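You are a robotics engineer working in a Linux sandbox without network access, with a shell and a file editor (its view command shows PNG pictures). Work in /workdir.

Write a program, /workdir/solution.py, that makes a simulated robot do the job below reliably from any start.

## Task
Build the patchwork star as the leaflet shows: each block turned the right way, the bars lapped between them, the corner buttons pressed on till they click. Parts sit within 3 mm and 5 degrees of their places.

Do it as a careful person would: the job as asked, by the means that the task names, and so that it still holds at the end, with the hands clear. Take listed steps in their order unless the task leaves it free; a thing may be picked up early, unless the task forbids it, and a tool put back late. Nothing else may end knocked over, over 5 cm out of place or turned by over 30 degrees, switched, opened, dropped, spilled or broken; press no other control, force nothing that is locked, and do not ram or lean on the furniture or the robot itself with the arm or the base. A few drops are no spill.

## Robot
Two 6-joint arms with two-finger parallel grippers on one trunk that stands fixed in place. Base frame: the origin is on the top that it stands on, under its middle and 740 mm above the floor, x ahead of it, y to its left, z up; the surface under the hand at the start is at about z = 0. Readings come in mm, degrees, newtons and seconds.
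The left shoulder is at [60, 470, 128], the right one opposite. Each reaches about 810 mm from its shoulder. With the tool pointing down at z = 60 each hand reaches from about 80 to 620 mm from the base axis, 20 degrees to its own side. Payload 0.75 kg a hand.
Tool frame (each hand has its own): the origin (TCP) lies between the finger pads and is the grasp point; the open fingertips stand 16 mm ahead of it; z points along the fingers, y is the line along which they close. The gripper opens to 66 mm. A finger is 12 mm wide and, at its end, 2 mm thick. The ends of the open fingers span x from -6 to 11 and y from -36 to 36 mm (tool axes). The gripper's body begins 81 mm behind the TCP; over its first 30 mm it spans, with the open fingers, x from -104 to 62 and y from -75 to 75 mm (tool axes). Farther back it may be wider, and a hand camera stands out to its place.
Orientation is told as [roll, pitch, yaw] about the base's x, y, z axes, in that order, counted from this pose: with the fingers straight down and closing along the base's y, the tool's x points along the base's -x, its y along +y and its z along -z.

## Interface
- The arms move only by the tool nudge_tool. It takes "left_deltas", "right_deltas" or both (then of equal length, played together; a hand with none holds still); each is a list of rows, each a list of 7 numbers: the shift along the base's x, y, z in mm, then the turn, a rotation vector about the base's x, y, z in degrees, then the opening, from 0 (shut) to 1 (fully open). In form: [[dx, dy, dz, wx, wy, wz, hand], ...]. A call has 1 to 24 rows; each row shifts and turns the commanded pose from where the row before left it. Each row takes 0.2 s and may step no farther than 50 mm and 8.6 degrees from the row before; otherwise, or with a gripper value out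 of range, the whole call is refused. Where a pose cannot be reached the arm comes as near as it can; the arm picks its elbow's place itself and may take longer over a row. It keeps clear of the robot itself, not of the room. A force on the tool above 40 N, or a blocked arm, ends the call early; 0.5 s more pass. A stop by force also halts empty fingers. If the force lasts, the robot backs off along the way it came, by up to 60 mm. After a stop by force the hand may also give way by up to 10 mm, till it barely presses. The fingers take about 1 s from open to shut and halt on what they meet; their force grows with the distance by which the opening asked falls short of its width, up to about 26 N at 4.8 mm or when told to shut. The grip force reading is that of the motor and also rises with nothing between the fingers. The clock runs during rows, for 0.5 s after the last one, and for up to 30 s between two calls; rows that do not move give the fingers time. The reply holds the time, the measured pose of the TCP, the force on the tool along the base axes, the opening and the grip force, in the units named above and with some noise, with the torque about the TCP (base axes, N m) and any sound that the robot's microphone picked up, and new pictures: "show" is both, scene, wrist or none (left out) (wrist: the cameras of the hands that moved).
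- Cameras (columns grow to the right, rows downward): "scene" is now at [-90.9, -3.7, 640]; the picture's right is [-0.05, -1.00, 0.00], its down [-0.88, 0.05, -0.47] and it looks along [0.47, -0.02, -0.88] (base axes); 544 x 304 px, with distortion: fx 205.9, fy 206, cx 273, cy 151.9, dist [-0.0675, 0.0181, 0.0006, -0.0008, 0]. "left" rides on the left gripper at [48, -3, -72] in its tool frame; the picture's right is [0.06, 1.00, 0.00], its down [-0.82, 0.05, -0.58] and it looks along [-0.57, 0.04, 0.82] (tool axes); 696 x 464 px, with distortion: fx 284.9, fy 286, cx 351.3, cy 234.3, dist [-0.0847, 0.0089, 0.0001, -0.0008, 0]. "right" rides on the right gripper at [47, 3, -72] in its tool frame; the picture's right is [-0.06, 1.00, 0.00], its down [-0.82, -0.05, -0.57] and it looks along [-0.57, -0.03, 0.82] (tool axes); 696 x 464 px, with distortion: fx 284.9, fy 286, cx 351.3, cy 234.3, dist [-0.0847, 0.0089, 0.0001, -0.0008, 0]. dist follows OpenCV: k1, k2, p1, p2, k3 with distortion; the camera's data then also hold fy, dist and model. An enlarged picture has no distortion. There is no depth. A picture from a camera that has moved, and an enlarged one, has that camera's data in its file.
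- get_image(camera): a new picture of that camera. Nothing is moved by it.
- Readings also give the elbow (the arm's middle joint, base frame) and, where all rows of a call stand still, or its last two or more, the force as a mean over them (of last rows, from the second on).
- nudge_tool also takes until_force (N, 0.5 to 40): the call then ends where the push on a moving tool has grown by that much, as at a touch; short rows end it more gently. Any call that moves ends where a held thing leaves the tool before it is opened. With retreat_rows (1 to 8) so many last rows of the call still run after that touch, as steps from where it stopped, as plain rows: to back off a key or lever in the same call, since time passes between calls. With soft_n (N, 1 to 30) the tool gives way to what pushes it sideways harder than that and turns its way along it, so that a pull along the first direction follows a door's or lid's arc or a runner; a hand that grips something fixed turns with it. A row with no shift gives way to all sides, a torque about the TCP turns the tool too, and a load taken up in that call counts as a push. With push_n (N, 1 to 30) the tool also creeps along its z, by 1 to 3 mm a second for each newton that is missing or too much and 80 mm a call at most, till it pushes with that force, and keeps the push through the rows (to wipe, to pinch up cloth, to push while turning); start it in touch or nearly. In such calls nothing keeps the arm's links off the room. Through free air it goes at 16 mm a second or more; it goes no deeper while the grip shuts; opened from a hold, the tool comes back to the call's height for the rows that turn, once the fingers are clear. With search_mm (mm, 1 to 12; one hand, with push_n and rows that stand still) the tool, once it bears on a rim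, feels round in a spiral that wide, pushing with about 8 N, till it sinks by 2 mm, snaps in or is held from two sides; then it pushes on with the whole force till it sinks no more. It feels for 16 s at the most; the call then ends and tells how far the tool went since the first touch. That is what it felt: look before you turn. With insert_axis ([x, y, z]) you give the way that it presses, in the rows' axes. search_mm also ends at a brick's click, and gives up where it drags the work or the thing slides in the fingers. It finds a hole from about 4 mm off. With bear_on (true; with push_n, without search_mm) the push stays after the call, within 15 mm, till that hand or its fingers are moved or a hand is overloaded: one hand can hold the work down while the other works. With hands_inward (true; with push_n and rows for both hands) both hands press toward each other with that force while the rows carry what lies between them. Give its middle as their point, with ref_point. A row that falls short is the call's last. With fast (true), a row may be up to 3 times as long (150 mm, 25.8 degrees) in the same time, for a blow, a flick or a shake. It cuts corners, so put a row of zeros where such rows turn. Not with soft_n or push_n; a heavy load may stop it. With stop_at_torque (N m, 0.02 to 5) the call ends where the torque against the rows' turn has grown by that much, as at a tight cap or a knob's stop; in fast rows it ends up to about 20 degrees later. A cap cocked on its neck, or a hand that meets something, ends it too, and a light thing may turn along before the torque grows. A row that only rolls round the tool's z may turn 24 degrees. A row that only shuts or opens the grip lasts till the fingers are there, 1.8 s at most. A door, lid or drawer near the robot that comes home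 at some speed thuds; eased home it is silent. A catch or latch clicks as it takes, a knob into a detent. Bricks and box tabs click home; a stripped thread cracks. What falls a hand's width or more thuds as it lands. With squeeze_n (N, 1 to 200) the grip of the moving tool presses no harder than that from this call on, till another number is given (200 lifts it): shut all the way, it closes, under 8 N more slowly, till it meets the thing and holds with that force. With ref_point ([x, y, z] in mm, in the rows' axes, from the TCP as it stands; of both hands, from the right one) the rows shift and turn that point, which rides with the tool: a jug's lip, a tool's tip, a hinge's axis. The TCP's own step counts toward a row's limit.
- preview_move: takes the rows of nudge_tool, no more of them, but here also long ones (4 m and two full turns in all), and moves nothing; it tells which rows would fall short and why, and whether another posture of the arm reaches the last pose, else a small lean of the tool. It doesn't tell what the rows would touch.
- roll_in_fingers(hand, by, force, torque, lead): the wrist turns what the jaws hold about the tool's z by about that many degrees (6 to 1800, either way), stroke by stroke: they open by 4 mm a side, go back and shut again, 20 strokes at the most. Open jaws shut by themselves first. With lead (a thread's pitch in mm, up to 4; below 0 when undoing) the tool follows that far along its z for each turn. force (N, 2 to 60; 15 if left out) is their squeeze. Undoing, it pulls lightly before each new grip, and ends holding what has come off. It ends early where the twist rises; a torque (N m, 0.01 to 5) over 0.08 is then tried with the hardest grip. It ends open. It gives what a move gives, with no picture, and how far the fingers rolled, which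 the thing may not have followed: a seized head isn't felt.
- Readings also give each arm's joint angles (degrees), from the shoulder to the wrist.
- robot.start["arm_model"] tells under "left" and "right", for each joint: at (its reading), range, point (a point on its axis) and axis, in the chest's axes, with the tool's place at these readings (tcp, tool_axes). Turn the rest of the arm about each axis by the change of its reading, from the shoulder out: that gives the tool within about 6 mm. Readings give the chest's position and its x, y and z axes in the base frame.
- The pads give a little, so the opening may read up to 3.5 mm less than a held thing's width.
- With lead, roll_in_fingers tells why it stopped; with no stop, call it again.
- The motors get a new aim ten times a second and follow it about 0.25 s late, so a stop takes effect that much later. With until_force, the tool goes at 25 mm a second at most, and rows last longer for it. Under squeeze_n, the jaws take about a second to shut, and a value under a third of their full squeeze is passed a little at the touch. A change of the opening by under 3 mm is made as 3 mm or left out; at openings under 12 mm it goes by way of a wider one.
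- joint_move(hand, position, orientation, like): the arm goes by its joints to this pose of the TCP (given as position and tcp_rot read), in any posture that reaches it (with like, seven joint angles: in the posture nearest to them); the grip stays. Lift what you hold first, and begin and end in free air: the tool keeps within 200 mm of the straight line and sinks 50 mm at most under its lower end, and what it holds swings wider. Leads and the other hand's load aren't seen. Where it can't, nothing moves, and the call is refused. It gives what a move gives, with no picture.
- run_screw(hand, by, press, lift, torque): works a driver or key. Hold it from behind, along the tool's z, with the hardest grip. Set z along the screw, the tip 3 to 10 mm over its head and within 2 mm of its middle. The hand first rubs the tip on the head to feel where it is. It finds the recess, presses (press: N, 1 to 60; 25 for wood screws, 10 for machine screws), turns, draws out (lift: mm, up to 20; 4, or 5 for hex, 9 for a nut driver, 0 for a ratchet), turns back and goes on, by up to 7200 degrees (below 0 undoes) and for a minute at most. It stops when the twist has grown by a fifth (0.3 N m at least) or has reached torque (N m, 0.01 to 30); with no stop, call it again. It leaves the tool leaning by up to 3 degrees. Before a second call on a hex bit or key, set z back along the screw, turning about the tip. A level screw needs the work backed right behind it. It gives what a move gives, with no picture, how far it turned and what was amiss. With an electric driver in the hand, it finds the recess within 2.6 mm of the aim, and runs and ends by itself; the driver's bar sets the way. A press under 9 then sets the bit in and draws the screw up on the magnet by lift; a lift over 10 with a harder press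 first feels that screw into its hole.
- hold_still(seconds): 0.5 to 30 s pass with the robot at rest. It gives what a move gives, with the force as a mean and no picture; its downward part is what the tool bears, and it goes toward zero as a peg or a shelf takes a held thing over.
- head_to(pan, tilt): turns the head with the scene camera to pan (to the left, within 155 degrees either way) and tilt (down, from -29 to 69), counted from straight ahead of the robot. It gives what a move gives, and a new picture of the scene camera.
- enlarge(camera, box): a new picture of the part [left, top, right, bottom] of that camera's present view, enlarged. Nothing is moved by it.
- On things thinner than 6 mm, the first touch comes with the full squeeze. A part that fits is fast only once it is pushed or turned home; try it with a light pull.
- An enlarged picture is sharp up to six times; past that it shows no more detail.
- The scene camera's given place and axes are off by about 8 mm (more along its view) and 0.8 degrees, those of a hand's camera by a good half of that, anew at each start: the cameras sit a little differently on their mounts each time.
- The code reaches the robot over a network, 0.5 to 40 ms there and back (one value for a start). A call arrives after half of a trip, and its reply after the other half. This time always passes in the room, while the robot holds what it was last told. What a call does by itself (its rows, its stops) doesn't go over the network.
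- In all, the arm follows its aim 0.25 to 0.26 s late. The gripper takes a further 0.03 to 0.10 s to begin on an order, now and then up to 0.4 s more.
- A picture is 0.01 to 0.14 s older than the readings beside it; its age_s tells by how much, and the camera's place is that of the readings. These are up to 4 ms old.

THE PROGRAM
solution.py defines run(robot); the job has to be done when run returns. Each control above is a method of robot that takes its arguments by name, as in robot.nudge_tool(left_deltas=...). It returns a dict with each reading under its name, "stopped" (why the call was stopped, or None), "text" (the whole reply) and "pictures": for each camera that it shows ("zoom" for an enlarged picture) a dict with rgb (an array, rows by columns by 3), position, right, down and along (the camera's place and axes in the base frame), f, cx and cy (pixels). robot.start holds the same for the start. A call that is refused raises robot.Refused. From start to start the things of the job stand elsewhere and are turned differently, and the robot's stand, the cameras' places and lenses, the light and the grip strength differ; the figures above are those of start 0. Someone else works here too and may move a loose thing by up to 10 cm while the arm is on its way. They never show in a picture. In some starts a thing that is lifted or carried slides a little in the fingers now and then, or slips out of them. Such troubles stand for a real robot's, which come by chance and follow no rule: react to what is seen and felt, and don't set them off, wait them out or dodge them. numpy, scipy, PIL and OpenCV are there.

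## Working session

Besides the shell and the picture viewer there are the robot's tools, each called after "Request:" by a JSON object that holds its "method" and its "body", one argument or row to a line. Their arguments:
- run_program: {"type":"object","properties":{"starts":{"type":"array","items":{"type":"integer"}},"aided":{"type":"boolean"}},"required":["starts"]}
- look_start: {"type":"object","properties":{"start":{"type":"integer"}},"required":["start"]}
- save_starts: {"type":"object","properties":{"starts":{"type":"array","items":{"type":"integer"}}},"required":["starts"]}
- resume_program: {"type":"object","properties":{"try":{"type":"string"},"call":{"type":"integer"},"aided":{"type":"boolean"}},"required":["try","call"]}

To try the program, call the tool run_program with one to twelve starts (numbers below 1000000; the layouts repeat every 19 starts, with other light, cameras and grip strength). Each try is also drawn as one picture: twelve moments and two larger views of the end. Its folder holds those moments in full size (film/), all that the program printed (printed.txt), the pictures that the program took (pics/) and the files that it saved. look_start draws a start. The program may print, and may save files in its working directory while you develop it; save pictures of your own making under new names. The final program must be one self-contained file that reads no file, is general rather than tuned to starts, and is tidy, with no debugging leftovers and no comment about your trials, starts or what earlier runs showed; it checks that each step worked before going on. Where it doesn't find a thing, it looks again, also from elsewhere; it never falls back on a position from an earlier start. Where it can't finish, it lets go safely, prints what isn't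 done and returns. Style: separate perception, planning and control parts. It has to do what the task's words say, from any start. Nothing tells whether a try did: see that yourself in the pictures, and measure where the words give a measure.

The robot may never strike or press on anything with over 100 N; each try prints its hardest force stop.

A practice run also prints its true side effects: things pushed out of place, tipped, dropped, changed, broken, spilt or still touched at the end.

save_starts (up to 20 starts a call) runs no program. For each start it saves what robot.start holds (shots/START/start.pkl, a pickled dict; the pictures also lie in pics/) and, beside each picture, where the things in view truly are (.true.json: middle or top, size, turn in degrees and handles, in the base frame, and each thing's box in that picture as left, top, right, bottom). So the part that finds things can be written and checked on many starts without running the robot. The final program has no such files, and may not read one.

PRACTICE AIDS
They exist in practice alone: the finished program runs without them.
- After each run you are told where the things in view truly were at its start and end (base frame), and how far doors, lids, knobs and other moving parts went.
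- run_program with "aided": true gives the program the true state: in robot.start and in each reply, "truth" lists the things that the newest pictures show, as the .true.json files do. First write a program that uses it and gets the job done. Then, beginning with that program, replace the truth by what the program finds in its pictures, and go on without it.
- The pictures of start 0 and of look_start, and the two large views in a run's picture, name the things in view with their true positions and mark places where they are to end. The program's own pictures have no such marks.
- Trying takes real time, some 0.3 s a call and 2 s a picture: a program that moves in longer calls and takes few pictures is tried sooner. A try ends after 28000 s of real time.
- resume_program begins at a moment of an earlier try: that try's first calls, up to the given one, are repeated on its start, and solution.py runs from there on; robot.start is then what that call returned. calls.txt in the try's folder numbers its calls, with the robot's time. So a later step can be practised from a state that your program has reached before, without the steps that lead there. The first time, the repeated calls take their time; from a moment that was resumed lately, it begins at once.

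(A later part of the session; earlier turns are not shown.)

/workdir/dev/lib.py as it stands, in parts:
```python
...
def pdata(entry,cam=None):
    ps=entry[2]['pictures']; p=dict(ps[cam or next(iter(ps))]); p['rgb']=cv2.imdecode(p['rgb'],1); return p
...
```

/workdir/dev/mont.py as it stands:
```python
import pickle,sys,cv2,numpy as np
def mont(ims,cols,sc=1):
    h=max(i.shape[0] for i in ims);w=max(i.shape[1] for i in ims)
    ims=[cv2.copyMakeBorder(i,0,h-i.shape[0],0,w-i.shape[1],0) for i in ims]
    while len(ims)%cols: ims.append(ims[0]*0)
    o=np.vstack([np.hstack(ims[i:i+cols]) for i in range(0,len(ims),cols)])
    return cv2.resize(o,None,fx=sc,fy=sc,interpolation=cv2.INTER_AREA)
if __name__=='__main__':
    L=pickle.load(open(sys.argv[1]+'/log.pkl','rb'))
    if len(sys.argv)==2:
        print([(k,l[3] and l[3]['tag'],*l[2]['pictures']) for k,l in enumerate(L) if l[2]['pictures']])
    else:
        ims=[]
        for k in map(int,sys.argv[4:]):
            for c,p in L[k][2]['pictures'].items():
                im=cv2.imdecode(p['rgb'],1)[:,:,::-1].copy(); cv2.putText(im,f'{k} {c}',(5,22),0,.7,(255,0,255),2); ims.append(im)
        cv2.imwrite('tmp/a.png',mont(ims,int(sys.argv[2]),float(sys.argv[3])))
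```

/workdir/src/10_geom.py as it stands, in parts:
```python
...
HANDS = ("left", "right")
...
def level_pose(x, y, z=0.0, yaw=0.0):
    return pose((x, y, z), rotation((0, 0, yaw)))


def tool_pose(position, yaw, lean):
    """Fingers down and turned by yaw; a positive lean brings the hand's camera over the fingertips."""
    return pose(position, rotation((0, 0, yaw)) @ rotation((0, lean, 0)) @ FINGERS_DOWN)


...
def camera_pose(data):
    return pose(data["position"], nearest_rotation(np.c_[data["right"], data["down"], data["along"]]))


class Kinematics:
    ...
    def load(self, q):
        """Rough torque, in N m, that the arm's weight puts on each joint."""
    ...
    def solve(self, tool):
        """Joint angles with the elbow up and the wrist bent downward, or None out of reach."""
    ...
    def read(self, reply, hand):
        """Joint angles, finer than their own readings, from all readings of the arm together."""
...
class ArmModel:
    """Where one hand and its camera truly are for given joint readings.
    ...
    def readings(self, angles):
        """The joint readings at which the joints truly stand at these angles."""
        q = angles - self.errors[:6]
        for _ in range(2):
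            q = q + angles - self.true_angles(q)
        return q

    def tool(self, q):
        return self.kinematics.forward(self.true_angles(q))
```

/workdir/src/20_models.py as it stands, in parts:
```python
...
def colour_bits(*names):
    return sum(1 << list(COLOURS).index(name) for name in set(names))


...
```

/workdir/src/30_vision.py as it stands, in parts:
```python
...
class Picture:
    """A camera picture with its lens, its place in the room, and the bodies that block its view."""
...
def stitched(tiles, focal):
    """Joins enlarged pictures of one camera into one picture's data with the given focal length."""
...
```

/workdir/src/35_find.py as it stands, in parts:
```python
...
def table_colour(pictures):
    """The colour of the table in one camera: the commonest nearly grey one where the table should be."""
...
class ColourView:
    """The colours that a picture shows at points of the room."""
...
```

Request:
{"method": "run_program", "body": {
  "starts": [10,11,12,13,14,15,16,17,18,0,1,5],
  "aided": true
}}

```text
start 10: the program ran to its end; ended at 145 s after 84 calls; force stops 0; side effects: none; picture: runs/010_start10/film.png
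truly, at the start (base frame, mm): patchwork board middle [364.0, 28.0, 25.0], turned 90.0 degrees; patchwork block middle [313.0, 199.0, 9.0], turned -83.0 degrees; patchwork block middle [403.0, 279.0, 9.0], turned 6.0 degrees; patchwork block middle [517.0, 426.0, 9.0], turned -106.0 degrees; patchwork block middle [159.0, 314.0, 9.0], turned 40.0 degrees; patchwork block middle [510.0, 205.0, 9.0], turned 176.0 degrees; patchwork block middle [271.0, 334.0, 9.0], turned -71.0 degrees; patchwork block middle [390.0, 205.0, 9.0], turned 178.0 degrees; patchwork block middle [359.0, 415.0, 9.0], turned -83.0 degrees; patchwork block middle [489.0, 336.0, 9.0], turned -19.0 degrees; light bar middle [308.0, -138.0, 14.0], turned 3.0 degrees; light bar middle [403.0, -221.0, 14.0], turned -4.0 degrees; light bar middle [356.0, -269.0, 14.0], turned -2.0 degrees; dark bar middle [376.0, -314.0, 14.0], turned 1.0 degrees; dark bar middle [380.0, -354.0, 14.0], turned 0.0 degrees; dark bar middle [321.0, -422.0, 14.0], turned 18.0 degrees
truly, at the end (base frame, mm): patchwork board middle [364.0, 28.0, 25.0], turned 90.0 degrees; patchwork block middle [313.0, 199.0, 9.0], turned -83.0 degrees; patchwork block middle [403.0, 279.0, 9.0], turned 6.0 degrees; patchwork block middle [517.0, 426.0, 9.0], turned -106.0 degrees; patchwork block middle [159.0, 314.0, 9.0], turned 40.0 degrees; patchwork block middle [510.0, 205.0, 9.0], turned 176.0 degrees; patchwork block middle [271.0, 334.0, 9.0], turned -71.0 degrees; patchwork block middle [390.0, 205.0, 9.0], turned 178.0 degrees; patchwork block middle [359.0, 415.0, 9.0], turned -83.0 degrees; patchwork block middle [489.0, 336.0, 9.0], turned -19.0 degrees; light bar middle [308.0, -138.0, 14.0], turned 3.0 degrees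; light bar middle [403.0, -221.0, 14.0], turned -4.0 degrees; light bar middle [356.0, -269.0, 14.0], turned -2.0 degrees; dark bar middle [376.0, -314.0, 14.0], turned 1.0 degrees; dark bar middle [380.0, -354.0, 14.0], turned 0.0 degrees; dark bar middle [321.0, -422.0, 14.0], turned 18.0 degrees
[98, 94, 97, 93, 99, 98, 99, 98, 99, 99, 99, 100, 99, 99] scatter 0.34 [1.85 1.73 1.87 2.22]
real time 157

start 11: the program ran to its end; ended at 142 s after 83 calls; force stops 0; side effects: none; picture: runs/010_start11/film.png
truly, at the start (base frame, mm): patchwork board middle [396.0, 9.0, 25.0], turned -96.0 degrees; patchwork block middle [280.0, 217.0, 9.0], turned -101.0 degrees; patchwork block middle [397.0, 282.0, 9.0], turned -2.0 degrees; patchwork block middle [497.0, 413.0, 9.0], turned -86.0 degrees; patchwork block middle [278.0, 407.0, 9.0], turned -167.0 degrees; patchwork block middle [495.0, 209.0, 9.0], turned -168.0 degrees; patchwork block middle [193.0, 234.0, 9.0], turned -86.0 degrees; patchwork block middle [403.0, 210.0, 9.0], turned -179.0 degrees; patchwork block middle [387.0, 407.0, 9.0], turned -55.0 degrees; patchwork block middle [473.0, 323.0, 9.0], turned -13.0 degrees; light bar middle [376.0, -172.0, 14.0], turned 3.0 degrees; light bar middle [380.0, -216.0, 14.0], turned 0.0 degrees; light bar middle [358.0, -271.0, 14.0], turned -2.0 degrees; dark bar middle [397.0, -316.0, 14.0], turned -3.0 degrees; dark bar middle [380.0, -354.0, 14.0], turned 0.0 degrees; dark bar middle [355.0, -394.0, 14.0], turned 1.0 degrees
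truly, at the end (base frame, mm): patchwork board middle [396.0, 9.0, 25.0], turned -96.0 degrees; patchwork block middle [280.0, 217.0, 9.0], turned -101.0 degrees; patchwork block middle [397.0, 282.0, 9.0], turned -2.0 degrees; patchwork block middle [497.0, 413.0, 9.0], turned -86.0 degrees; patchwork block middle [278.0, 407.0, 9.0], turned -167.0 degrees; patchwork block middle [495.0, 209.0, 9.0], turned -168.0 degrees; patchwork block middle [193.0, 234.0, 9.0], turned -86.0 degrees; patchwork block middle [403.0, 210.0, 9.0], turned -179.0 degrees; patchwork block middle [387.0, 407.0, 9.0], turned -55.0 degrees; patchwork block middle [473.0, 323.0, 9.0], turned -13.0 degrees; light bar middle [376.0, -172.0, 14.0], turned 3.0 degrees; light bar middle [380.0, -216.0, 14.0], turned 0.0 degrees; light bar middle [358.0, -271.0, 14.0], turned -2.0 degrees; dark bar middle [397.0, -316.0, 14.0], turned -3.0 degrees; dark bar middle [380.0, -354.0, 14.0], turned 0.0 degrees; dark bar middle [355.0, -394.0, 14.0], turned 1.0 degrees
[97, 97, 95, 97, 96, 97, 96, 89, 96, 98, 97, 97, 97, 95] scatter 0.16 [2.31 2.4  1.97 2.26]
real time 160

start 12: the program ran to its end; ended at 146 s after 84 calls; force stops 0; side effects: none; picture: runs/010_start12/film.png
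truly, at the start (base frame, mm): patchwork board middle [353.0, -39.0, 25.0], turned -96.0 degrees; patchwork block middle [178.0, 156.0, 9.0], turned -97.0 degrees; patchwork block middle [324.0, 259.0, 9.0], turned -5.0 degrees; patchwork block middle [431.0, 359.0, 9.0], turned 64.0 degrees; patchwork block middle [114.0, 325.0, 9.0], turned 38.0 degrees; patchwork block middle [445.0, 165.0, 9.0], turned -178.0 degrees; patchwork block middle [206.0, 275.0, 9.0], turned -91.0 degrees; patchwork block middle [272.0, 140.0, 9.0], turned -179.0 degrees; patchwork block middle [279.0, 379.0, 9.0], turned -78.0 degrees; patchwork block middle [428.0, 264.0, 9.0], turned -2.0 degrees; light bar middle [383.0, -219.0, 14.0], turned -6.0 degrees; light bar middle [364.0, -278.0, 14.0], turned -1.0 degrees; light bar middle [330.0, -312.0, 14.0], turned 0.0 degrees; dark bar middle [279.0, -367.0, 14.0], turned 0.0 degrees; dark bar middle [330.0, -404.0, 14.0], turned 0.0 degrees; dark bar middle [330.0, -450.0, 14.0], turned 0.0 degrees
truly, at the end (base frame, mm): patchwork board middle [353.0, -39.0, 25.0], turned -96.0 degrees; patchwork block middle [178.0, 156.0, 9.0], turned -97.0 degrees; patchwork block middle [324.0, 259.0, 9.0], turned -5.0 degrees; patchwork block middle [431.0, 359.0, 9.0], turned 64.0 degrees; patchwork block middle [114.0, 325.0, 9.0], turned 38.0 degrees; patchwork block middle [445.0, 165.0, 9.0], turned -178.0 degrees; patchwork block middle [206.0, 275.0, 9.0], turned -91.0 degrees; patchwork block middle [272.0, 140.0, 9.0], turned -179.0 degrees; patchwork block middle [279.0, 379.0, 9.0], turned -78.0 degrees; patchwork block middle [428.0, 264.0, 9.0], turned -2.0 degrees; light bar middle [383.0, -219.0, 14.0], turned -6.0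 degrees; light bar middle [364.0, -278.0, 14.0], turned -1.0 degrees; light bar middle [330.0, -312.0, 14.0], turned 0.0 degrees; dark bar middle [279.0, -367.0, 14.0], turned 0.0 degrees; dark bar middle [330.0, -404.0, 14.0], turned 0.0 degrees; dark bar middle [330.0, -450.0, 14.0], turned 0.0 degrees
[96, 94, 96, 98, 98, 98, 97, 96, 97, 98, 99, 99, 98, 98] scatter 0.19 [2.04 2.17 2.04 2.05]
real time 169

start 13: the program ran to its end; ended at 146 s after 83 calls; force stops 0; side effects: none; picture: runs/010_start13/film.png
truly, at the start (base frame, mm): patchwork board middle [406.0, 19.0, 25.0], turned -83.0 degrees; patchwork block middle [218.0, 199.0, 9.0], turned -75.0 degrees; patchwork block middle [381.0, 289.0, 9.0], turned -6.0 degrees; patchwork block middle [510.0, 368.0, 9.0], turned -97.0 degrees; patchwork block middle [194.0, 353.0, 9.0], turned -6.0 degrees; patchwork block middle [516.0, 215.0, 9.0], turned -170.0 degrees; patchwork block middle [279.0, 317.0, 9.0], turned -105.0 degrees; patchwork block middle [336.0, 201.0, 9.0], turned -179.0 degrees; patchwork block middle [400.0, 406.0, 9.0], turned -100.0 degrees; patchwork block middle [489.0, 294.0, 9.0], turned -4.0 degrees; light bar middle [299.0, -159.0, 14.0], turned -2.0 degrees; light bar middle [400.0, -215.0, 14.0], turned -6.0 degrees; light bar middle [381.0, -268.0, 14.0], turned -3.0 degrees; dark bar middle [383.0, -310.0, 14.0], turned -2.0 degrees; dark bar middle [342.0, -358.0, 14.0], turned -5.0 degrees; dark bar middle [338.0, -426.0, 14.0], turned 0.0 degrees
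truly, at the end (base frame, mm): patchwork board middle [406.0, 19.0, 25.0], turned -83.0 degrees; patchwork block middle [218.0, 199.0, 9.0], turned -75.0 degrees; patchwork block middle [381.0, 289.0, 9.0], turned -6.0 degrees; patchwork block middle [510.0, 368.0, 9.0], turned -97.0 degrees; patchwork block middle [194.0, 353.0, 9.0], turned -6.0 degrees; patchwork block middle [516.0, 215.0, 9.0], turned -170.0 degrees; patchwork block middle [279.0, 317.0, 9.0], turned -105.0 degrees; patchwork block middle [336.0, 201.0, 9.0], turned -179.0 degrees; patchwork block middle [400.0, 406.0, 9.0], turned -100.0 degrees; patchwork block middle [489.0, 294.0, 9.0], turned -4.0 degrees; light bar middle [299.0, -159.0, 14.0], turned -2.0 degrees; light bar middle [400.0, -215.0, 14.0], turned -6.0 degrees; light bar middle [381.0, -268.0, 14.0], turned -3.0 degrees; dark bar middle [383.0, -310.0, 14.0], turned -2.0 degrees; dark bar middle [342.0, -358.0, 14.0], turned -5.0 degrees; dark bar middle [338.0, -426.0, 14.0], turned 0.0 degrees
[98, 98, 98, 99, 99, 99, 97, 93, 95, 94, 97, 97, 96, 97] scatter 0.14 [2.17 2.1  2.   1.76]
real time 158

start 14: the program ran to its end; ended at 149 s after 83 calls; force stops 0; side effects: none; picture: runs/010_start14/film.png
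truly, at the start (base frame, mm): patchwork board middle [389.0, 17.0, 25.0], turned -171.0 degrees; patchwork block middle [291.0, 213.0, 9.0], turned -85.0 degrees; patchwork block middle [385.0, 281.0, 9.0], turned 2.0 degrees; patchwork block middle [509.0, 389.0, 9.0], turned -93.0 degrees; patchwork block middle [209.0, 375.0, 9.0], turned -15.0 degrees; patchwork block middle [461.0, 206.0, 9.0], turned -170.0 degrees; patchwork block middle [185.0, 277.0, 9.0], turned -80.0 degrees; patchwork block middle [385.0, 200.0, 9.0], turned -176.0 degrees; patchwork block middle [380.0, 398.0, 9.0], turned -106.0 degrees; patchwork block middle [490.0, 307.0, 9.0], turned -9.0 degrees; light bar middle [395.0, -173.0, 14.0], turned 2.0 degrees; light bar middle [379.0, -213.0, 14.0], turned 2.0 degrees; light bar middle [371.0, -262.0, 14.0], turned -6.0 degrees; dark bar middle [381.0, -313.0, 14.0], turned -2.0 degrees; dark bar middle [380.0, -354.0, 14.0], turned 0.0 degrees; dark bar middle [351.0, -409.0, 14.0], turned 176.0 degrees
truly, at the end (base frame, mm): patchwork board middle [355.0, 0.0, 25.0], turned -173.0 degrees; patchwork block middle [291.0, 213.0, 9.0], turned -85.0 degrees; patchwork block middle [385.0, 281.0, 9.0], turned 2.0 degrees; patchwork block middle [509.0, 389.0, 9.0], turned -93.0 degrees; patchwork block middle [209.0, 375.0, 9.0], turned -15.0 degrees; patchwork block middle [461.0, 206.0, 9.0], turned -170.0 degrees; patchwork block middle [185.0, 277.0, 9.0], turned -80.0 degrees; patchwork block middle [385.0, 200.0, 9.0], turned -176.0 degrees; patchwork block middle [380.0, 398.0, 9.0], turned -106.0 degrees; patchwork block middle [490.0, 307.0, 9.0], turned -9.0 degrees; light bar middle [395.0, -173.0, 14.0], turned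 2.0 degrees; light bar middle [379.0, -213.0, 14.0], turned 2.0 degrees; light bar middle [371.0, -262.0, 14.0], turned -6.0 degrees; dark bar middle [381.0, -313.0, 14.0], turned -2.0 degrees; dark bar middle [380.0, -354.0, 14.0], turned 0.0 degrees; dark bar middle [351.0, -409.0, 14.0], turned 176.0 degrees
[96, 96, 97, 96, 97, 96, 97, 96, 96, 96, 97, 97, 89, 96] scatter 0.18 [1.63 2.17 1.71 1.7 ]
real time 159

start 15: the program ran to its end; ended at 144 s after 84 calls; force stops 0; side effects: none; picture: runs/010_start15/film.png
truly, at the start (base frame, mm): patchwork board middle [344.0, 51.0, 25.0], turned -80.0 degrees; patchwork block middle [241.0, 262.0, 9.0], turned -83.0 degrees; patchwork block middle [334.0, 355.0, 9.0], turned 6.0 degrees; patchwork block middle [415.0, 473.0, 9.0], turned -86.0 degrees; patchwork block middle [140.0, 347.0, 9.0], turned -136.0 degrees; patchwork block middle [442.0, 257.0, 9.0], turned 173.0 degrees; patchwork block middle [251.0, 375.0, 9.0], turned -82.0 degrees; patchwork block middle [335.0, 268.0, 9.0], turned -167.0 degrees; patchwork block middle [262.0, 454.0, 9.0], turned -74.0 degrees; patchwork block middle [447.0, 371.0, 9.0], turned 0.0 degrees; light bar middle [339.0, -123.0, 14.0], turned 2.0 degrees; light bar middle [348.0, -172.0, 14.0], turned 1.0 degrees; light bar middle [310.0, -225.0, 14.0], turned 1.0 degrees; dark bar middle [300.0, -263.0, 14.0], turned -2.0 degrees; dark bar middle [330.0, -304.0, 14.0], turned 0.0 degrees; dark bar middle [260.0, -351.0, 14.0], turned 0.0 degrees
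truly, at the end (base frame, mm): patchwork board middle [344.0, 51.0, 25.0], turned -80.0 degrees; patchwork block middle [241.0, 262.0, 9.0], turned -83.0 degrees; patchwork block middle [334.0, 355.0, 9.0], turned 6.0 degrees; patchwork block middle [415.0, 473.0, 9.0], turned -86.0 degrees; patchwork block middle [140.0, 347.0, 9.0], turned -136.0 degrees; patchwork block middle [442.0, 257.0, 9.0], turned 173.0 degrees; patchwork block middle [251.0, 375.0, 9.0], turned -82.0 degrees; patchwork block middle [335.0, 268.0, 9.0], turned -167.0 degrees; patchwork block middle [262.0, 454.0, 9.0], turned -74.0 degrees; patchwork block middle [447.0, 371.0, 9.0], turned 0.0 degrees; light bar middle [339.0, -123.0, 14.0], turned 2.0 degrees; light bar middle [348.0, -172.0, 14.0], turned 1.0 degrees; light bar middle [310.0, -225.0, 14.0], turned 1.0 degrees; dark bar middle [300.0, -263.0, 14.0], turned -2.0 degrees; dark bar middle [330.0, -304.0, 14.0], turned 0.0 degrees; dark bar middle [260.0, -351.0, 14.0], turned 0.0 degrees
[99, 98, 99, 100, 99, 99, 98, 97, 95, 97, 98, 99, 99, 96] scatter 0.11 [1.98 1.77 1.84 1.26]
real time 159

start 16: the program ran to its end; ended at 139 s after 83 calls; force stops 0; side effects: none; picture: runs/010_start16/film.png
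truly, at the start (base frame, mm): patchwork board middle [378.0, -103.0, 25.0], turned -95.0 degrees; patchwork block middle [258.0, 107.0, 9.0], turned -131.0 degrees; patchwork block middle [397.0, 186.0, 9.0], turned -8.0 degrees; patchwork block middle [475.0, 315.0, 9.0], turned -80.0 degrees; patchwork block middle [213.0, 245.0, 9.0], turned 18.0 degrees; patchwork block middle [489.0, 106.0, 9.0], turned -176.0 degrees; patchwork block middle [306.0, 242.0, 9.0], turned -77.0 degrees; patchwork block middle [414.0, 99.0, 9.0], turned 173.0 degrees; patchwork block middle [389.0, 328.0, 9.0], turned -87.0 degrees; patchwork block middle [494.0, 226.0, 9.0], turned -6.0 degrees; light bar middle [311.0, -275.0, 14.0], turned 5.0 degrees; light bar middle [380.0, -316.0, 14.0], turned 0.0 degrees; light bar middle [292.0, -367.0, 14.0], turned 2.0 degrees; dark bar middle [383.0, -410.0, 14.0], turned -4.0 degrees; dark bar middle [406.0, -467.0, 14.0], turned -4.0 degrees; dark bar middle [437.0, -532.0, 14.0], turned 3.0 degrees
truly, at the end (base frame, mm): patchwork board middle [378.0, -103.0, 25.0], turned -95.0 degrees; patchwork block middle [258.0, 107.0, 9.0], turned -131.0 degrees; patchwork block middle [397.0, 186.0, 9.0], turned -8.0 degrees; patchwork block middle [475.0, 315.0, 9.0], turned -80.0 degrees; patchwork block middle [213.0, 245.0, 9.0], turned 18.0 degrees; patchwork block middle [489.0, 106.0, 9.0], turned -176.0 degrees; patchwork block middle [306.0, 242.0, 9.0], turned -77.0 degrees; patchwork block middle [414.0, 99.0, 9.0], turned 173.0 degrees; patchwork block middle [389.0, 328.0, 9.0], turned -87.0 degrees; patchwork block middle [494.0, 226.0, 9.0], turned -6.0 degrees; light bar middle [311.0, -275.0, 14.0], turned 5.0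 degrees; light bar middle [380.0, -316.0, 14.0], turned 0.0 degrees; light bar middle [292.0, -367.0, 14.0], turned 2.0 degrees; dark bar middle [383.0, -410.0, 14.0], turned -4.0 degrees; dark bar middle [406.0, -467.0, 14.0], turned -4.0 degrees; dark bar middle [437.0, -532.0, 14.0], turned 3.0 degrees
[98, 99, 98, 99, 99, 99, 98, 98, 98, 98, 96, 98, 98, 97] scatter 0.17 [1.5  2.02 2.14 1.68]
real time 148

start 17: the program ran to its end; ended at 145 s after 84 calls; force stops 0; side effects: none; picture: runs/010_start17/film.png
truly, at the start (base frame, mm): patchwork board middle [401.0, 45.0, 25.0], turned -91.0 degrees; patchwork block middle [216.0, 241.0, 9.0], turned -100.0 degrees; patchwork block middle [401.0, 351.0, 9.0], turned 7.0 degrees; patchwork block middle [498.0, 463.0, 9.0], turned 76.0 degrees; patchwork block middle [281.0, 438.0, 9.0], turned -35.0 degrees; patchwork block middle [482.0, 220.0, 9.0], turned -166.0 degrees; patchwork block middle [204.0, 343.0, 9.0], turned -119.0 degrees; patchwork block middle [361.0, 270.0, 9.0], turned -162.0 degrees; patchwork block middle [365.0, 469.0, 9.0], turned -93.0 degrees; patchwork block middle [500.0, 348.0, 9.0], turned -4.0 degrees; light bar middle [343.0, -119.0, 14.0], turned -1.0 degrees; light bar middle [367.0, -168.0, 14.0], turned -4.0 degrees; light bar middle [376.0, -213.0, 14.0], turned 1.0 degrees; dark bar middle [397.0, -264.0, 14.0], turned 1.0 degrees; dark bar middle [358.0, -308.0, 14.0], turned 2.0 degrees; dark bar middle [386.0, -353.0, 14.0], turned 2.0 degrees
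truly, at the end (base frame, mm): patchwork board middle [401.0, 45.0, 25.0], turned -91.0 degrees; patchwork block middle [216.0, 241.0, 9.0], turned -100.0 degrees; patchwork block middle [401.0, 351.0, 9.0], turned 7.0 degrees; patchwork block middle [498.0, 463.0, 9.0], turned 76.0 degrees; patchwork block middle [281.0, 438.0, 9.0], turned -35.0 degrees; patchwork block middle [482.0, 220.0, 9.0], turned -166.0 degrees; patchwork block middle [204.0, 343.0, 9.0], turned -119.0 degrees; patchwork block middle [361.0, 270.0, 9.0], turned -162.0 degrees; patchwork block middle [365.0, 469.0, 9.0], turned -93.0 degrees; patchwork block middle [500.0, 348.0, 9.0], turned -4.0 degrees; light bar middle [343.0, -119.0, 14.0], turned -1.0 degrees; light bar middle [367.0, -168.0, 14.0], turned -4.0 degrees; light bar middle [376.0, -213.0, 14.0], turned 1.0 degrees; dark bar middle [397.0, -264.0, 14.0], turned 1.0 degrees; dark bar middle [358.0, -308.0, 14.0], turned 2.0 degrees; dark bar middle [386.0, -353.0, 14.0], turned 2.0 degrees
[97, 99, 99, 97, 99, 97, 98, 95, 98, 98, 98, 95, 98, 99] scatter 0.12 [2.51 2.12 2.03 1.16]
real time 168

start 18: the program ran to its end; ended at 149 s after 84 calls; force stops 0; side effects: none; picture: runs/010_start18/film.png
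truly, at the start (base frame, mm): patchwork board middle [392.0, -77.0, 25.0], turned -96.0 degrees; patchwork block middle [316.0, 109.0, 9.0], turned -90.0 degrees; patchwork block middle [390.0, 198.0, 9.0], turned -9.0 degrees; patchwork block middle [480.0, 333.0, 9.0], turned -87.0 degrees; patchwork block middle [257.0, 322.0, 9.0], turned -20.0 degrees; patchwork block middle [482.0, 120.0, 9.0], turned 178.0 degrees; patchwork block middle [213.0, 170.0, 9.0], turned -70.0 degrees; patchwork block middle [398.0, 121.0, 9.0], turned 173.0 degrees; patchwork block middle [301.0, 233.0, 9.0], turned -76.0 degrees; patchwork block middle [487.0, 231.0, 9.0], turned 13.0 degrees; light bar middle [390.0, -260.0, 14.0], turned -3.0 degrees; light bar middle [381.0, -312.0, 14.0], turned 2.0 degrees; light bar middle [390.0, -370.0, 14.0], turned -2.0 degrees; dark bar middle [393.0, -408.0, 14.0], turned 0.0 degrees; dark bar middle [392.0, -456.0, 14.0], turned 6.0 degrees; dark bar middle [381.0, -536.0, 14.0], turned -175.0 degrees
truly, at the end (base frame, mm): patchwork board middle [392.0, -77.0, 25.0], turned -96.0 degrees; patchwork block middle [316.0, 109.0, 9.0], turned -90.0 degrees; patchwork block middle [390.0, 198.0, 9.0], turned -9.0 degrees; patchwork block middle [480.0, 333.0, 9.0], turned -87.0 degrees; patchwork block middle [257.0, 322.0, 9.0], turned -20.0 degrees; patchwork block middle [482.0, 120.0, 9.0], turned 178.0 degrees; patchwork block middle [213.0, 170.0, 9.0], turned -70.0 degrees; patchwork block middle [398.0, 121.0, 9.0], turned 173.0 degrees; patchwork block middle [301.0, 233.0, 9.0], turned -76.0 degrees; patchwork block middle [487.0, 231.0, 9.0], turned 13.0 degrees; light bar middle [390.0, -260.0, 14.0], turned -3.0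 degrees; light bar middle [381.0, -312.0, 14.0], turned 2.0 degrees; light bar middle [390.0, -370.0, 14.0], turned -2.0 degrees; dark bar middle [393.0, -408.0, 14.0], turned 0.0 degrees; dark bar middle [392.0, -456.0, 14.0], turned 6.0 degrees; dark bar middle [381.0, -536.0, 14.0], turned -175.0 degrees
[97, 96, 97, 93, 97, 97, 98, 98, 99, 98, 99, 99, 99, 98] scatter 0.12 [1.86 1.43 1.37 1.48]
real time 167

start 0: the program ran to its end; ended at 146 s after 83 calls; force stops 0; side effects: none; picture: runs/010_start0/film.png
truly, at the start (base frame, mm): patchwork board middle [385.0, -10.0, 25.0], turned -87.0 degrees; patchwork block middle [260.0, 187.0, 9.0], turned -130.0 degrees; patchwork block middle [399.0, 284.0, 9.0], turned -114.0 degrees; patchwork block middle [471.0, 419.0, 9.0], turned 131.0 degrees; patchwork block middle [183.0, 337.0, 9.0], turned -31.0 degrees; patchwork block middle [467.0, 180.0, 9.0], turned 177.0 degrees; patchwork block middle [309.0, 284.0, 9.0], turned -122.0 degrees; patchwork block middle [370.0, 194.0, 9.0], turned 164.0 degrees; patchwork block middle [346.0, 406.0, 9.0], turned -121.0 degrees; patchwork block middle [485.0, 265.0, 9.0], turned -19.0 degrees; light bar middle [319.0, -166.0, 14.0], turned 0.0 degrees; light bar middle [347.0, -210.0, 14.0], turned 1.0 degrees; light bar middle [326.0, -254.0, 14.0], turned -3.0 degrees; dark bar middle [367.0, -312.0, 14.0], turned -1.0 degrees; dark bar middle [453.0, -360.0, 14.0], turned 1.0 degrees; dark bar middle [338.0, -423.0, 14.0], turned 0.0 degrees
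truly, at the end (base frame, mm): patchwork board middle [385.0, -10.0, 25.0], turned -87.0 degrees; patchwork block middle [260.0, 187.0, 9.0], turned -130.0 degrees; patchwork block middle [399.0, 284.0, 9.0], turned -114.0 degrees; patchwork block middle [471.0, 419.0, 9.0], turned 131.0 degrees; patchwork block middle [183.0, 337.0, 9.0], turned -31.0 degrees; patchwork block middle [467.0, 180.0, 9.0], turned 177.0 degrees; patchwork block middle [309.0, 284.0, 9.0], turned -122.0 degrees; patchwork block middle [370.0, 194.0, 9.0], turned 164.0 degrees; patchwork block middle [346.0, 406.0, 9.0], turned -121.0 degrees; patchwork block middle [485.0, 265.0, 9.0], turned -19.0 degrees; light bar middle [319.0, -166.0, 14.0], turned 0.0 degrees; light bar middle [347.0, -210.0, 14.0], turned 1.0 degrees; light bar middle [326.0, -254.0, 14.0], turned -3.0 degrees; dark bar middle [367.0, -312.0, 14.0], turned -1.0 degrees; dark bar middle [453.0, -360.0, 14.0], turned 1.0 degrees; dark bar middle [338.0, -423.0, 14.0], turned 0.0 degrees
[99, 99, 97, 99, 98, 98, 97, 95, 95, 97, 96, 96, 94, 97] scatter 0.25 [2.03 1.87 1.98 1.1 ]
real time 155

start 1: the program ran to its end; ended at 142 s after 83 calls; force stops 0; side effects: none; picture: runs/010_start1/film.png
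truly, at the start (base frame, mm): patchwork board middle [345.0, 0.0, 25.0], turned -89.0 degrees; patchwork block middle [169.0, 199.0, 9.0], turned -73.0 degrees; patchwork block middle [332.0, 317.0, 9.0], turned -16.0 degrees; patchwork block middle [434.0, 421.0, 9.0], turned -78.0 degrees; patchwork block middle [228.0, 407.0, 9.0], turned 12.0 degrees; patchwork block middle [432.0, 175.0, 9.0], turned -179.0 degrees; patchwork block middle [178.0, 305.0, 9.0], turned -80.0 degrees; patchwork block middle [339.0, 219.0, 9.0], turned 35.0 degrees; patchwork block middle [307.0, 418.0, 9.0], turned -101.0 degrees; patchwork block middle [434.0, 315.0, 9.0], turned -4.0 degrees; light bar middle [283.0, -173.0, 14.0], turned 3.0 degrees; light bar middle [279.0, -223.0, 14.0], turned 0.0 degrees; light bar middle [315.0, -266.0, 14.0], turned -4.0 degrees; dark bar middle [301.0, -318.0, 14.0], turned 0.0 degrees; dark bar middle [230.0, -365.0, 14.0], turned -2.0 degrees; dark bar middle [321.0, -405.0, 14.0], turned 1.0 degrees
truly, at the end (base frame, mm): patchwork board middle [345.0, 0.0, 25.0], turned -89.0 degrees; patchwork block middle [169.0, 199.0, 9.0], turned -73.0 degrees; patchwork block middle [332.0, 317.0, 9.0], turned -16.0 degrees; patchwork block middle [434.0, 421.0, 9.0], turned -78.0 degrees; patchwork block middle [228.0, 407.0, 9.0], turned 12.0 degrees; patchwork block middle [432.0, 175.0, 9.0], turned -179.0 degrees; patchwork block middle [178.0, 305.0, 9.0], turned -80.0 degrees; patchwork block middle [339.0, 219.0, 9.0], turned 35.0 degrees; patchwork block middle [307.0, 418.0, 9.0], turned -101.0 degrees; patchwork block middle [434.0, 315.0, 9.0], turned -4.0 degrees; light bar middle [283.0, -173.0, 14.0], turned 3.0 degrees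; light bar middle [279.0, -223.0, 14.0], turned 0.0 degrees; light bar middle [315.0, -266.0, 14.0], turned -4.0 degrees; dark bar middle [301.0, -318.0, 14.0], turned 0.0 degrees; dark bar middle [230.0, -365.0, 14.0], turned -2.0 degrees; dark bar middle [321.0, -405.0, 14.0], turned 1.0 degrees
[97, 96, 98, 97, 97, 97, 97, 89, 92, 94, 97, 95, 95, 95] scatter 0.53 [1.75 1.82 1.55 1.8 ]
real time 154

start 5: the program ran to its end; ended at 141 s after 84 calls; force stops 0; side effects: none; picture: runs/010_start5/film.png
truly, at the start (base frame, mm): patchwork board middle [397.0, 124.0, 25.0], turned -93.0 degrees; patchwork block middle [204.0, 254.0, 9.0], turned -22.0 degrees; patchwork block middle [400.0, 385.0, 9.0], turned -2.0 degrees; patchwork block middle [496.0, 525.0, 9.0], turned -117.0 degrees; patchwork block middle [208.0, 408.0, 9.0], turned 14.0 degrees; patchwork block middle [468.0, 308.0, 9.0], turned -175.0 degrees; patchwork block middle [314.0, 386.0, 9.0], turned -101.0 degrees; patchwork block middle [367.0, 304.0, 9.0], turned 174.0 degrees; patchwork block middle [316.0, 476.0, 9.0], turned -54.0 degrees; patchwork block middle [488.0, 389.0, 9.0], turned 5.0 degrees; light bar middle [356.0, -73.0, 14.0], turned -2.0 degrees; light bar middle [374.0, -116.0, 14.0], turned -3.0 degrees; light bar middle [362.0, -158.0, 14.0], turned 1.0 degrees; dark bar middle [346.0, -207.0, 14.0], turned 3.0 degrees; dark bar middle [370.0, -258.0, 14.0], turned -1.0 degrees; dark bar middle [380.0, -300.0, 14.0], turned 0.0 degrees
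truly, at the end (base frame, mm): patchwork board middle [397.0, 124.0, 25.0], turned -93.0 degrees; patchwork block middle [204.0, 254.0, 9.0], turned -22.0 degrees; patchwork block middle [400.0, 385.0, 9.0], turned -2.0 degrees; patchwork block middle [496.0, 525.0, 9.0], turned -117.0 degrees; patchwork block middle [208.0, 408.0, 9.0], turned 14.0 degrees; patchwork block middle [468.0, 308.0, 9.0], turned -175.0 degrees; patchwork block middle [314.0, 386.0, 9.0], turned -101.0 degrees; patchwork block middle [367.0, 304.0, 9.0], turned 174.0 degrees; patchwork block middle [316.0, 476.0, 9.0], turned -54.0 degrees; patchwork block middle [488.0, 389.0, 9.0], turned 5.0 degrees; light bar middle [356.0, -73.0, 14.0], turned -2.0 degrees; light bar middle [374.0, -116.0, 14.0], turned -3.0 degrees; light bar middle [362.0, -158.0, 14.0], turned 1.0 degrees; dark bar middle [346.0, -207.0, 14.0], turned 3.0 degrees; dark bar middle [370.0, -258.0, 14.0], turned -1.0 degrees; dark bar middle [380.0, -300.0, 14.0], turned 0.0 degrees
[98, 98, 97, 99, 97, 96, 97, 94, 95, 94, 95, 95, 95, 95] scatter 0.13 [1.76 2.4  2.   1.71]
real time 152
```

```bash
cd /workdir; cat > tmp/an9.py <<'E'
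import sys; sys.path.insert(0,'dev'); from lib import *
for st in (10,):
  L=load(f'010_start{st}'); cal=pickle.load(open(f'runs/010_start{st}/cal.pkl','rb'))
  for hi,h in enumerate(HANDS):
    m=ArmModel(L[0][2],h); m.errors=cal['errors'][hi]; K=m.kinematics; print(m.errors)
    E=[l for l in L[1:] if l[3]['tag']=='settle' and h+'_deltas' in l[1]][:20]
    for k,(x,y,z,yaw,lean) in enumerate([(210,60,100,0,0),(300,60,110,60,25),(330,150,110,100,25),(330,150,100,100,25),(200,100,100,0,0)]):
        s=1 if h=='left' else -1; T=tool_pose((x,s*y,z),s*yaw,lean); g=m.readings(K.solve(T))
        for i in range(4):
            l=E[4*k+i]; q=K.read(l[2],h); print(k,i,len(l[1][h+'_deltas']),q-g,m.tool(q)[:3,3]-T[:3,3],np.array(l[1][h+'_deltas'][-1][:6]))
E
python3 tmp/an9.py
```

```text
[-0.29 -0.67  0.86  1.51  1.53 -0.95 -0.    0.03 -0.21  0.41  0.13  0.02 -1.65  4.03 -3.48  0.59  0.11  0.11]
0 0 4 [ 0.66 -0.26  0.65  0.1  -0.43 -0.54] [-5.59 -0.18 -1.23] [  1.54   0.7  -17.77   0.     0.03   0.15]
0 1 1 [ 0.76  0.14 -0.23 -0.12  0.26 -0.31] [-4.97 -2.02  0.05] [-0.92 -4.56  5.95 -0.31 -0.38 -0.23]
0 2 1 [ 0.73 -0.13 -0.05 -0.1   0.16 -0.43] [-4.98 -1.53  1.21] [ 0.75  3.41  8.09 -1.43 -0.02  0.31]
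0 3 1 [ 0.7  -0.12  0.35  0.01 -0.17 -0.06] [-5.43 -0.73 -0.86] [ -0.43   0.74 -13.78   1.59   0.62   0.25]
1 0 11 [ 0.84 -0.17  0.16 -0.38 -0.4   0.12] [-4.73 -3.01  0.16] [ 8.07 -0.9   1.54 -1.19  0.73  3.18]
1 1 1 [ 0.86 -0.13  0.19 -0.01 -0.02 -0.39] [-6.7  -2.91  0.06] [-2.04  1.7  -0.45  0.23  0.52 -0.84]
1 2 1 [ 0.6   0.07 -0.22 -0.01  0.29 -0.58] [-4.39 -2.65  0.55] [ 3.7  -1.73  2.66 -0.42 -0.57  0.39]
1 3 1 [ 0.78 -0.48  0.46  0.09  0.09 -0.06] [-7.32 -1.59  1.51] [-6.09  1.74  8.22 -0.57 -0.43 -0.06]
2 0 7 [ 0.47 -0.37  0.57  0.17 -0.48 -0.87] [-3.59 -1.21 -0.04] [ 2.24  9.26 -0.26 -0.15  0.03  3.55]
2 1 1 [ 0.78  0.32  0.16  0.15 -0.24 -0.38] [-4.59 -3.61 -2.91] [-0.66 -5.46 -6.98  0.92  1.2  -0.43]
2 2 1 [ 0.57 -0.34 -0.25 -0.13  0.47 -0.47] [-3.34 -2.66  3.42] [ 2.68  2.31 14.47 -1.18 -1.52  0.1 ]
2 3 1 [ 0.78  0.29  0.19  0.25  0.1  -0.65] [-5.85 -3.15 -3.12] [ -5.91   0.3  -19.74   1.32   1.96   0.25]
3 0 1 [ 0.73  0.07  0.11 -0.13  0.2  -0.06] [-5.   -2.38 -1.41] [ 3.22  2.18 -7.76 -0.11 -0.5   0.17]
3 1 1 [ 0.77 -0.53  0.25  0.07 -0.44 -0.38] [-3.9  -3.65  2.9 ] [ 1.8  -3.85 16.54 -1.71 -1.86 -0.32]
3 2 1 [ 0.69 -0.02  0.17  0.02  0.03 -0.51] [-4.64 -2.57 -0.81] [  0.87   1.87 -12.85   1.74   1.54  -0.04]
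3 3 1 [ 0.72 -0.52  0.09  0.04  0.13 -0.19] [-4.67 -3.05  3.13] [-0.06 -2.35 13.64 -1.57 -1.22  0.27]
4 0 18 [ 0.89  0.18  0.26 -0.14 -0.07 -0.42] [-5.81 -0.77 -2.5 ] [-2.19 -3.19  0.61  0.13 -0.82 -3.08]
4 1 1 [ 0.64 -0.18  0.05 -0.18 -0.14 -0.  ] [-3.46 -1.63  1.04] [ 2.56 -0.66 13.73 -2.13 -0.25  1.26]
4 2 1 [ 0.72 -0.08  0.44  0.14 -0.06 -0.71] [-5.84  0.12 -1.55] [ -5.77   5.81 -17.58   2.93   1.15  -1.1 ]
4 3 1 [ 0.76 -0.09 -0.31 -0.08 -0.02 -0.21] [-4.07 -3.41  2.12] [ 5.42 -6.5  11.98 -2.08 -1.21  0.75]
[ 0.18 -0.18 -0.16 -0.59  1.81 -2.14  0.    0.01  0.01  0.17  0.07  0.01  3.04 -2.55  0.29 -0.25  0.23  0.09]
0 0 4 [-0.01  0.23 -0.09 -0.17 -0.06 -0.  ] [ 0.8   0.26 -1.37] [  0.94  -0.3  -17.83  -0.07  -0.28   0.06]
0 1 1 [ 0.    0.05  0.06 -0.08 -0.13 -0.01] [ 0.26  0.05 -0.68] [-1.6   0.1  13.97  1.61 -0.08 -0.15]
0 2 1 [-0.02 -0.19 -0.18 -0.11  0.23 -0.01] [0.53 0.02 2.34] [ 1.95  3.5   5.62  0.61 -0.46  0.09]
0 3 1 [-0.05  0.07  0.23 -0.06 -0.44  0.01] [ 0.63  0.11 -1.68] [ -1.98  -3.22 -19.77  -2.     1.02  -0.11]
1 0 11 [-0.11  0.29  0.08 -0.05  0.15  0.24] [ 0.13 -1.29 -2.91] [ 8.27  0.74  1.72  1.17  0.76 -3.2 ]
1 1 1 [ 0.07 -0.22 -0.14  0.08 -0.35 -0.5 ] [0.77 1.84 2.8 ] [-1.05  3.81 18.41  1.88 -2.05  1.08]
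1 2 1 [ 0.12 -0.05  0.41  0.05 -0.17  0.42] [-1.76 -0.57 -1.75] [ -2.62  -7.45 -21.71  -2.78   2.86  -0.88]
1 3 1 [ 0.05  0.21 -0.63 -0.15  0.6   0.41] [0.26 0.91 1.38] [ 4.28  4.06  6.74  1.01 -1.05  0.67]
2 0 7 [ 0.15 -0.03  0.07 -0.36 -0.3   0.22] [ 0.24  0.25 -0.19] [ 1.93 -9.52 -0.4   0.12  0.1  -3.58]
2 1 1 [-0.05  0.01  0.01  0.21 -0.12 -0.47] [0.31 0.35 0.16] [ 1.61  3.22 -0.18  0.1   0.55  0.44]
2 2 1 [-0.01  0.02 -0.13  0.08  0.2  -0.24] [-0.12  0.28  0.46] [-3.96 -0.87 -3.84 -0.68  0.49 -0.03]
2 3 1 [ 0.09 -0.02 -0.04 -0.13  0.05  0.35] [-0.33  0.26  0.23] [ 0.96 -1.33 -2.15  0.18  0.05 -0.7 ]
3 0 1 [-0.03  0.48 -0.11 -0.13  0.21  0.03] [-0.07 -0.45 -3.12] [  0.82  -1.09 -16.08  -0.6    0.33   0.36]
3 1 1 [ 0.01 -0.44  0.36 -0.14 -0.6   0.12] [ 0.62 -0.55  1.61] [-0.39  1.58 14.55  1.47 -1.39 -0.14]
3 2 1 [-0.    0.23  0.11  0.19 -0.27 -0.27] [ 0.05  0.26 -1.94] [ 1.31  3.16 -8.2  -0.95  1.25  0.56]
3 3 1 [ 0.01 -0.32 -0.27 -0.12  0.61  0.13] [-0.53  0.02  3.23] [ 0.72 -0.67 13.5   0.93 -1.26 -0.3 ]
4 0 18 [ 0.01  0.27 -0.18 -0.02  0.4  -0.07] [-0.19 -0.55 -0.98] [-2.23  3.1   0.53 -0.09 -0.84  3.07]
4 1 1 [-0.   -0.01 -0.12  0.1   0.33 -0.25] [-0.46 -0.35  0.69] [-0.7  -4.04  7.59  1.1  -0.21 -0.49]
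4 2 1 [-0.08 -0.09  0.55  0.11 -0.55 -0.19] [-0.16 -1.02 -2.06] [ 0.69 -0.   -6.28 -0.66  0.09 -0.27]
4 3 1 [-0.04  0.26 -0.45 -0.12  0.33  0.23] [1.02 0.86 0.38] [ 0.19  3.91  0.62 -0.42  0.1   0.09]
```

```bash
cd /workdir; cat >> dev/lib.py <<'E'
PAL=np.zeros((2100,3),np.uint8)
for n_,c_ in dict(grey=(110,110,110),cream=(255,255,255),board=(150,220,240),light=(0,140,255),dark=(20,50,110),red=(0,0,230),teal=(160,160,0),yellow=(0,240,240)).items(): PAL[colour_bits(n_)]=c_
def scene(run,n=0):
    L=load(run); E=[l for l in L[1:] if l[0]=='enlarge'][4*n:4*n+4]; d=[pdata(l) for l in E]
    return L,Picture(stitched(d,620),camera_pose(d[0]))
def truth_pose(t,dyaw=0): return level_pose(*t['centre'][:2],0,t['yaw']+dyaw)
E
cat > tmp/t.py <<'E'
import sys; sys.path.insert(0,'dev'); from lib import *
ims=[]
for st in (0,12,16):
    L,p=scene(f'010_start{st}'); v=ColourView(p,table_colour([p])); ims+= [np.clip(p.rgb[:,:,::-1],0,255).astype(np.uint8),PAL[v.map]]
cv2.imwrite('tmp/a.png',mont(ims,2,.95))
E
python3 tmp/t.py
```

```text
(no output)
```

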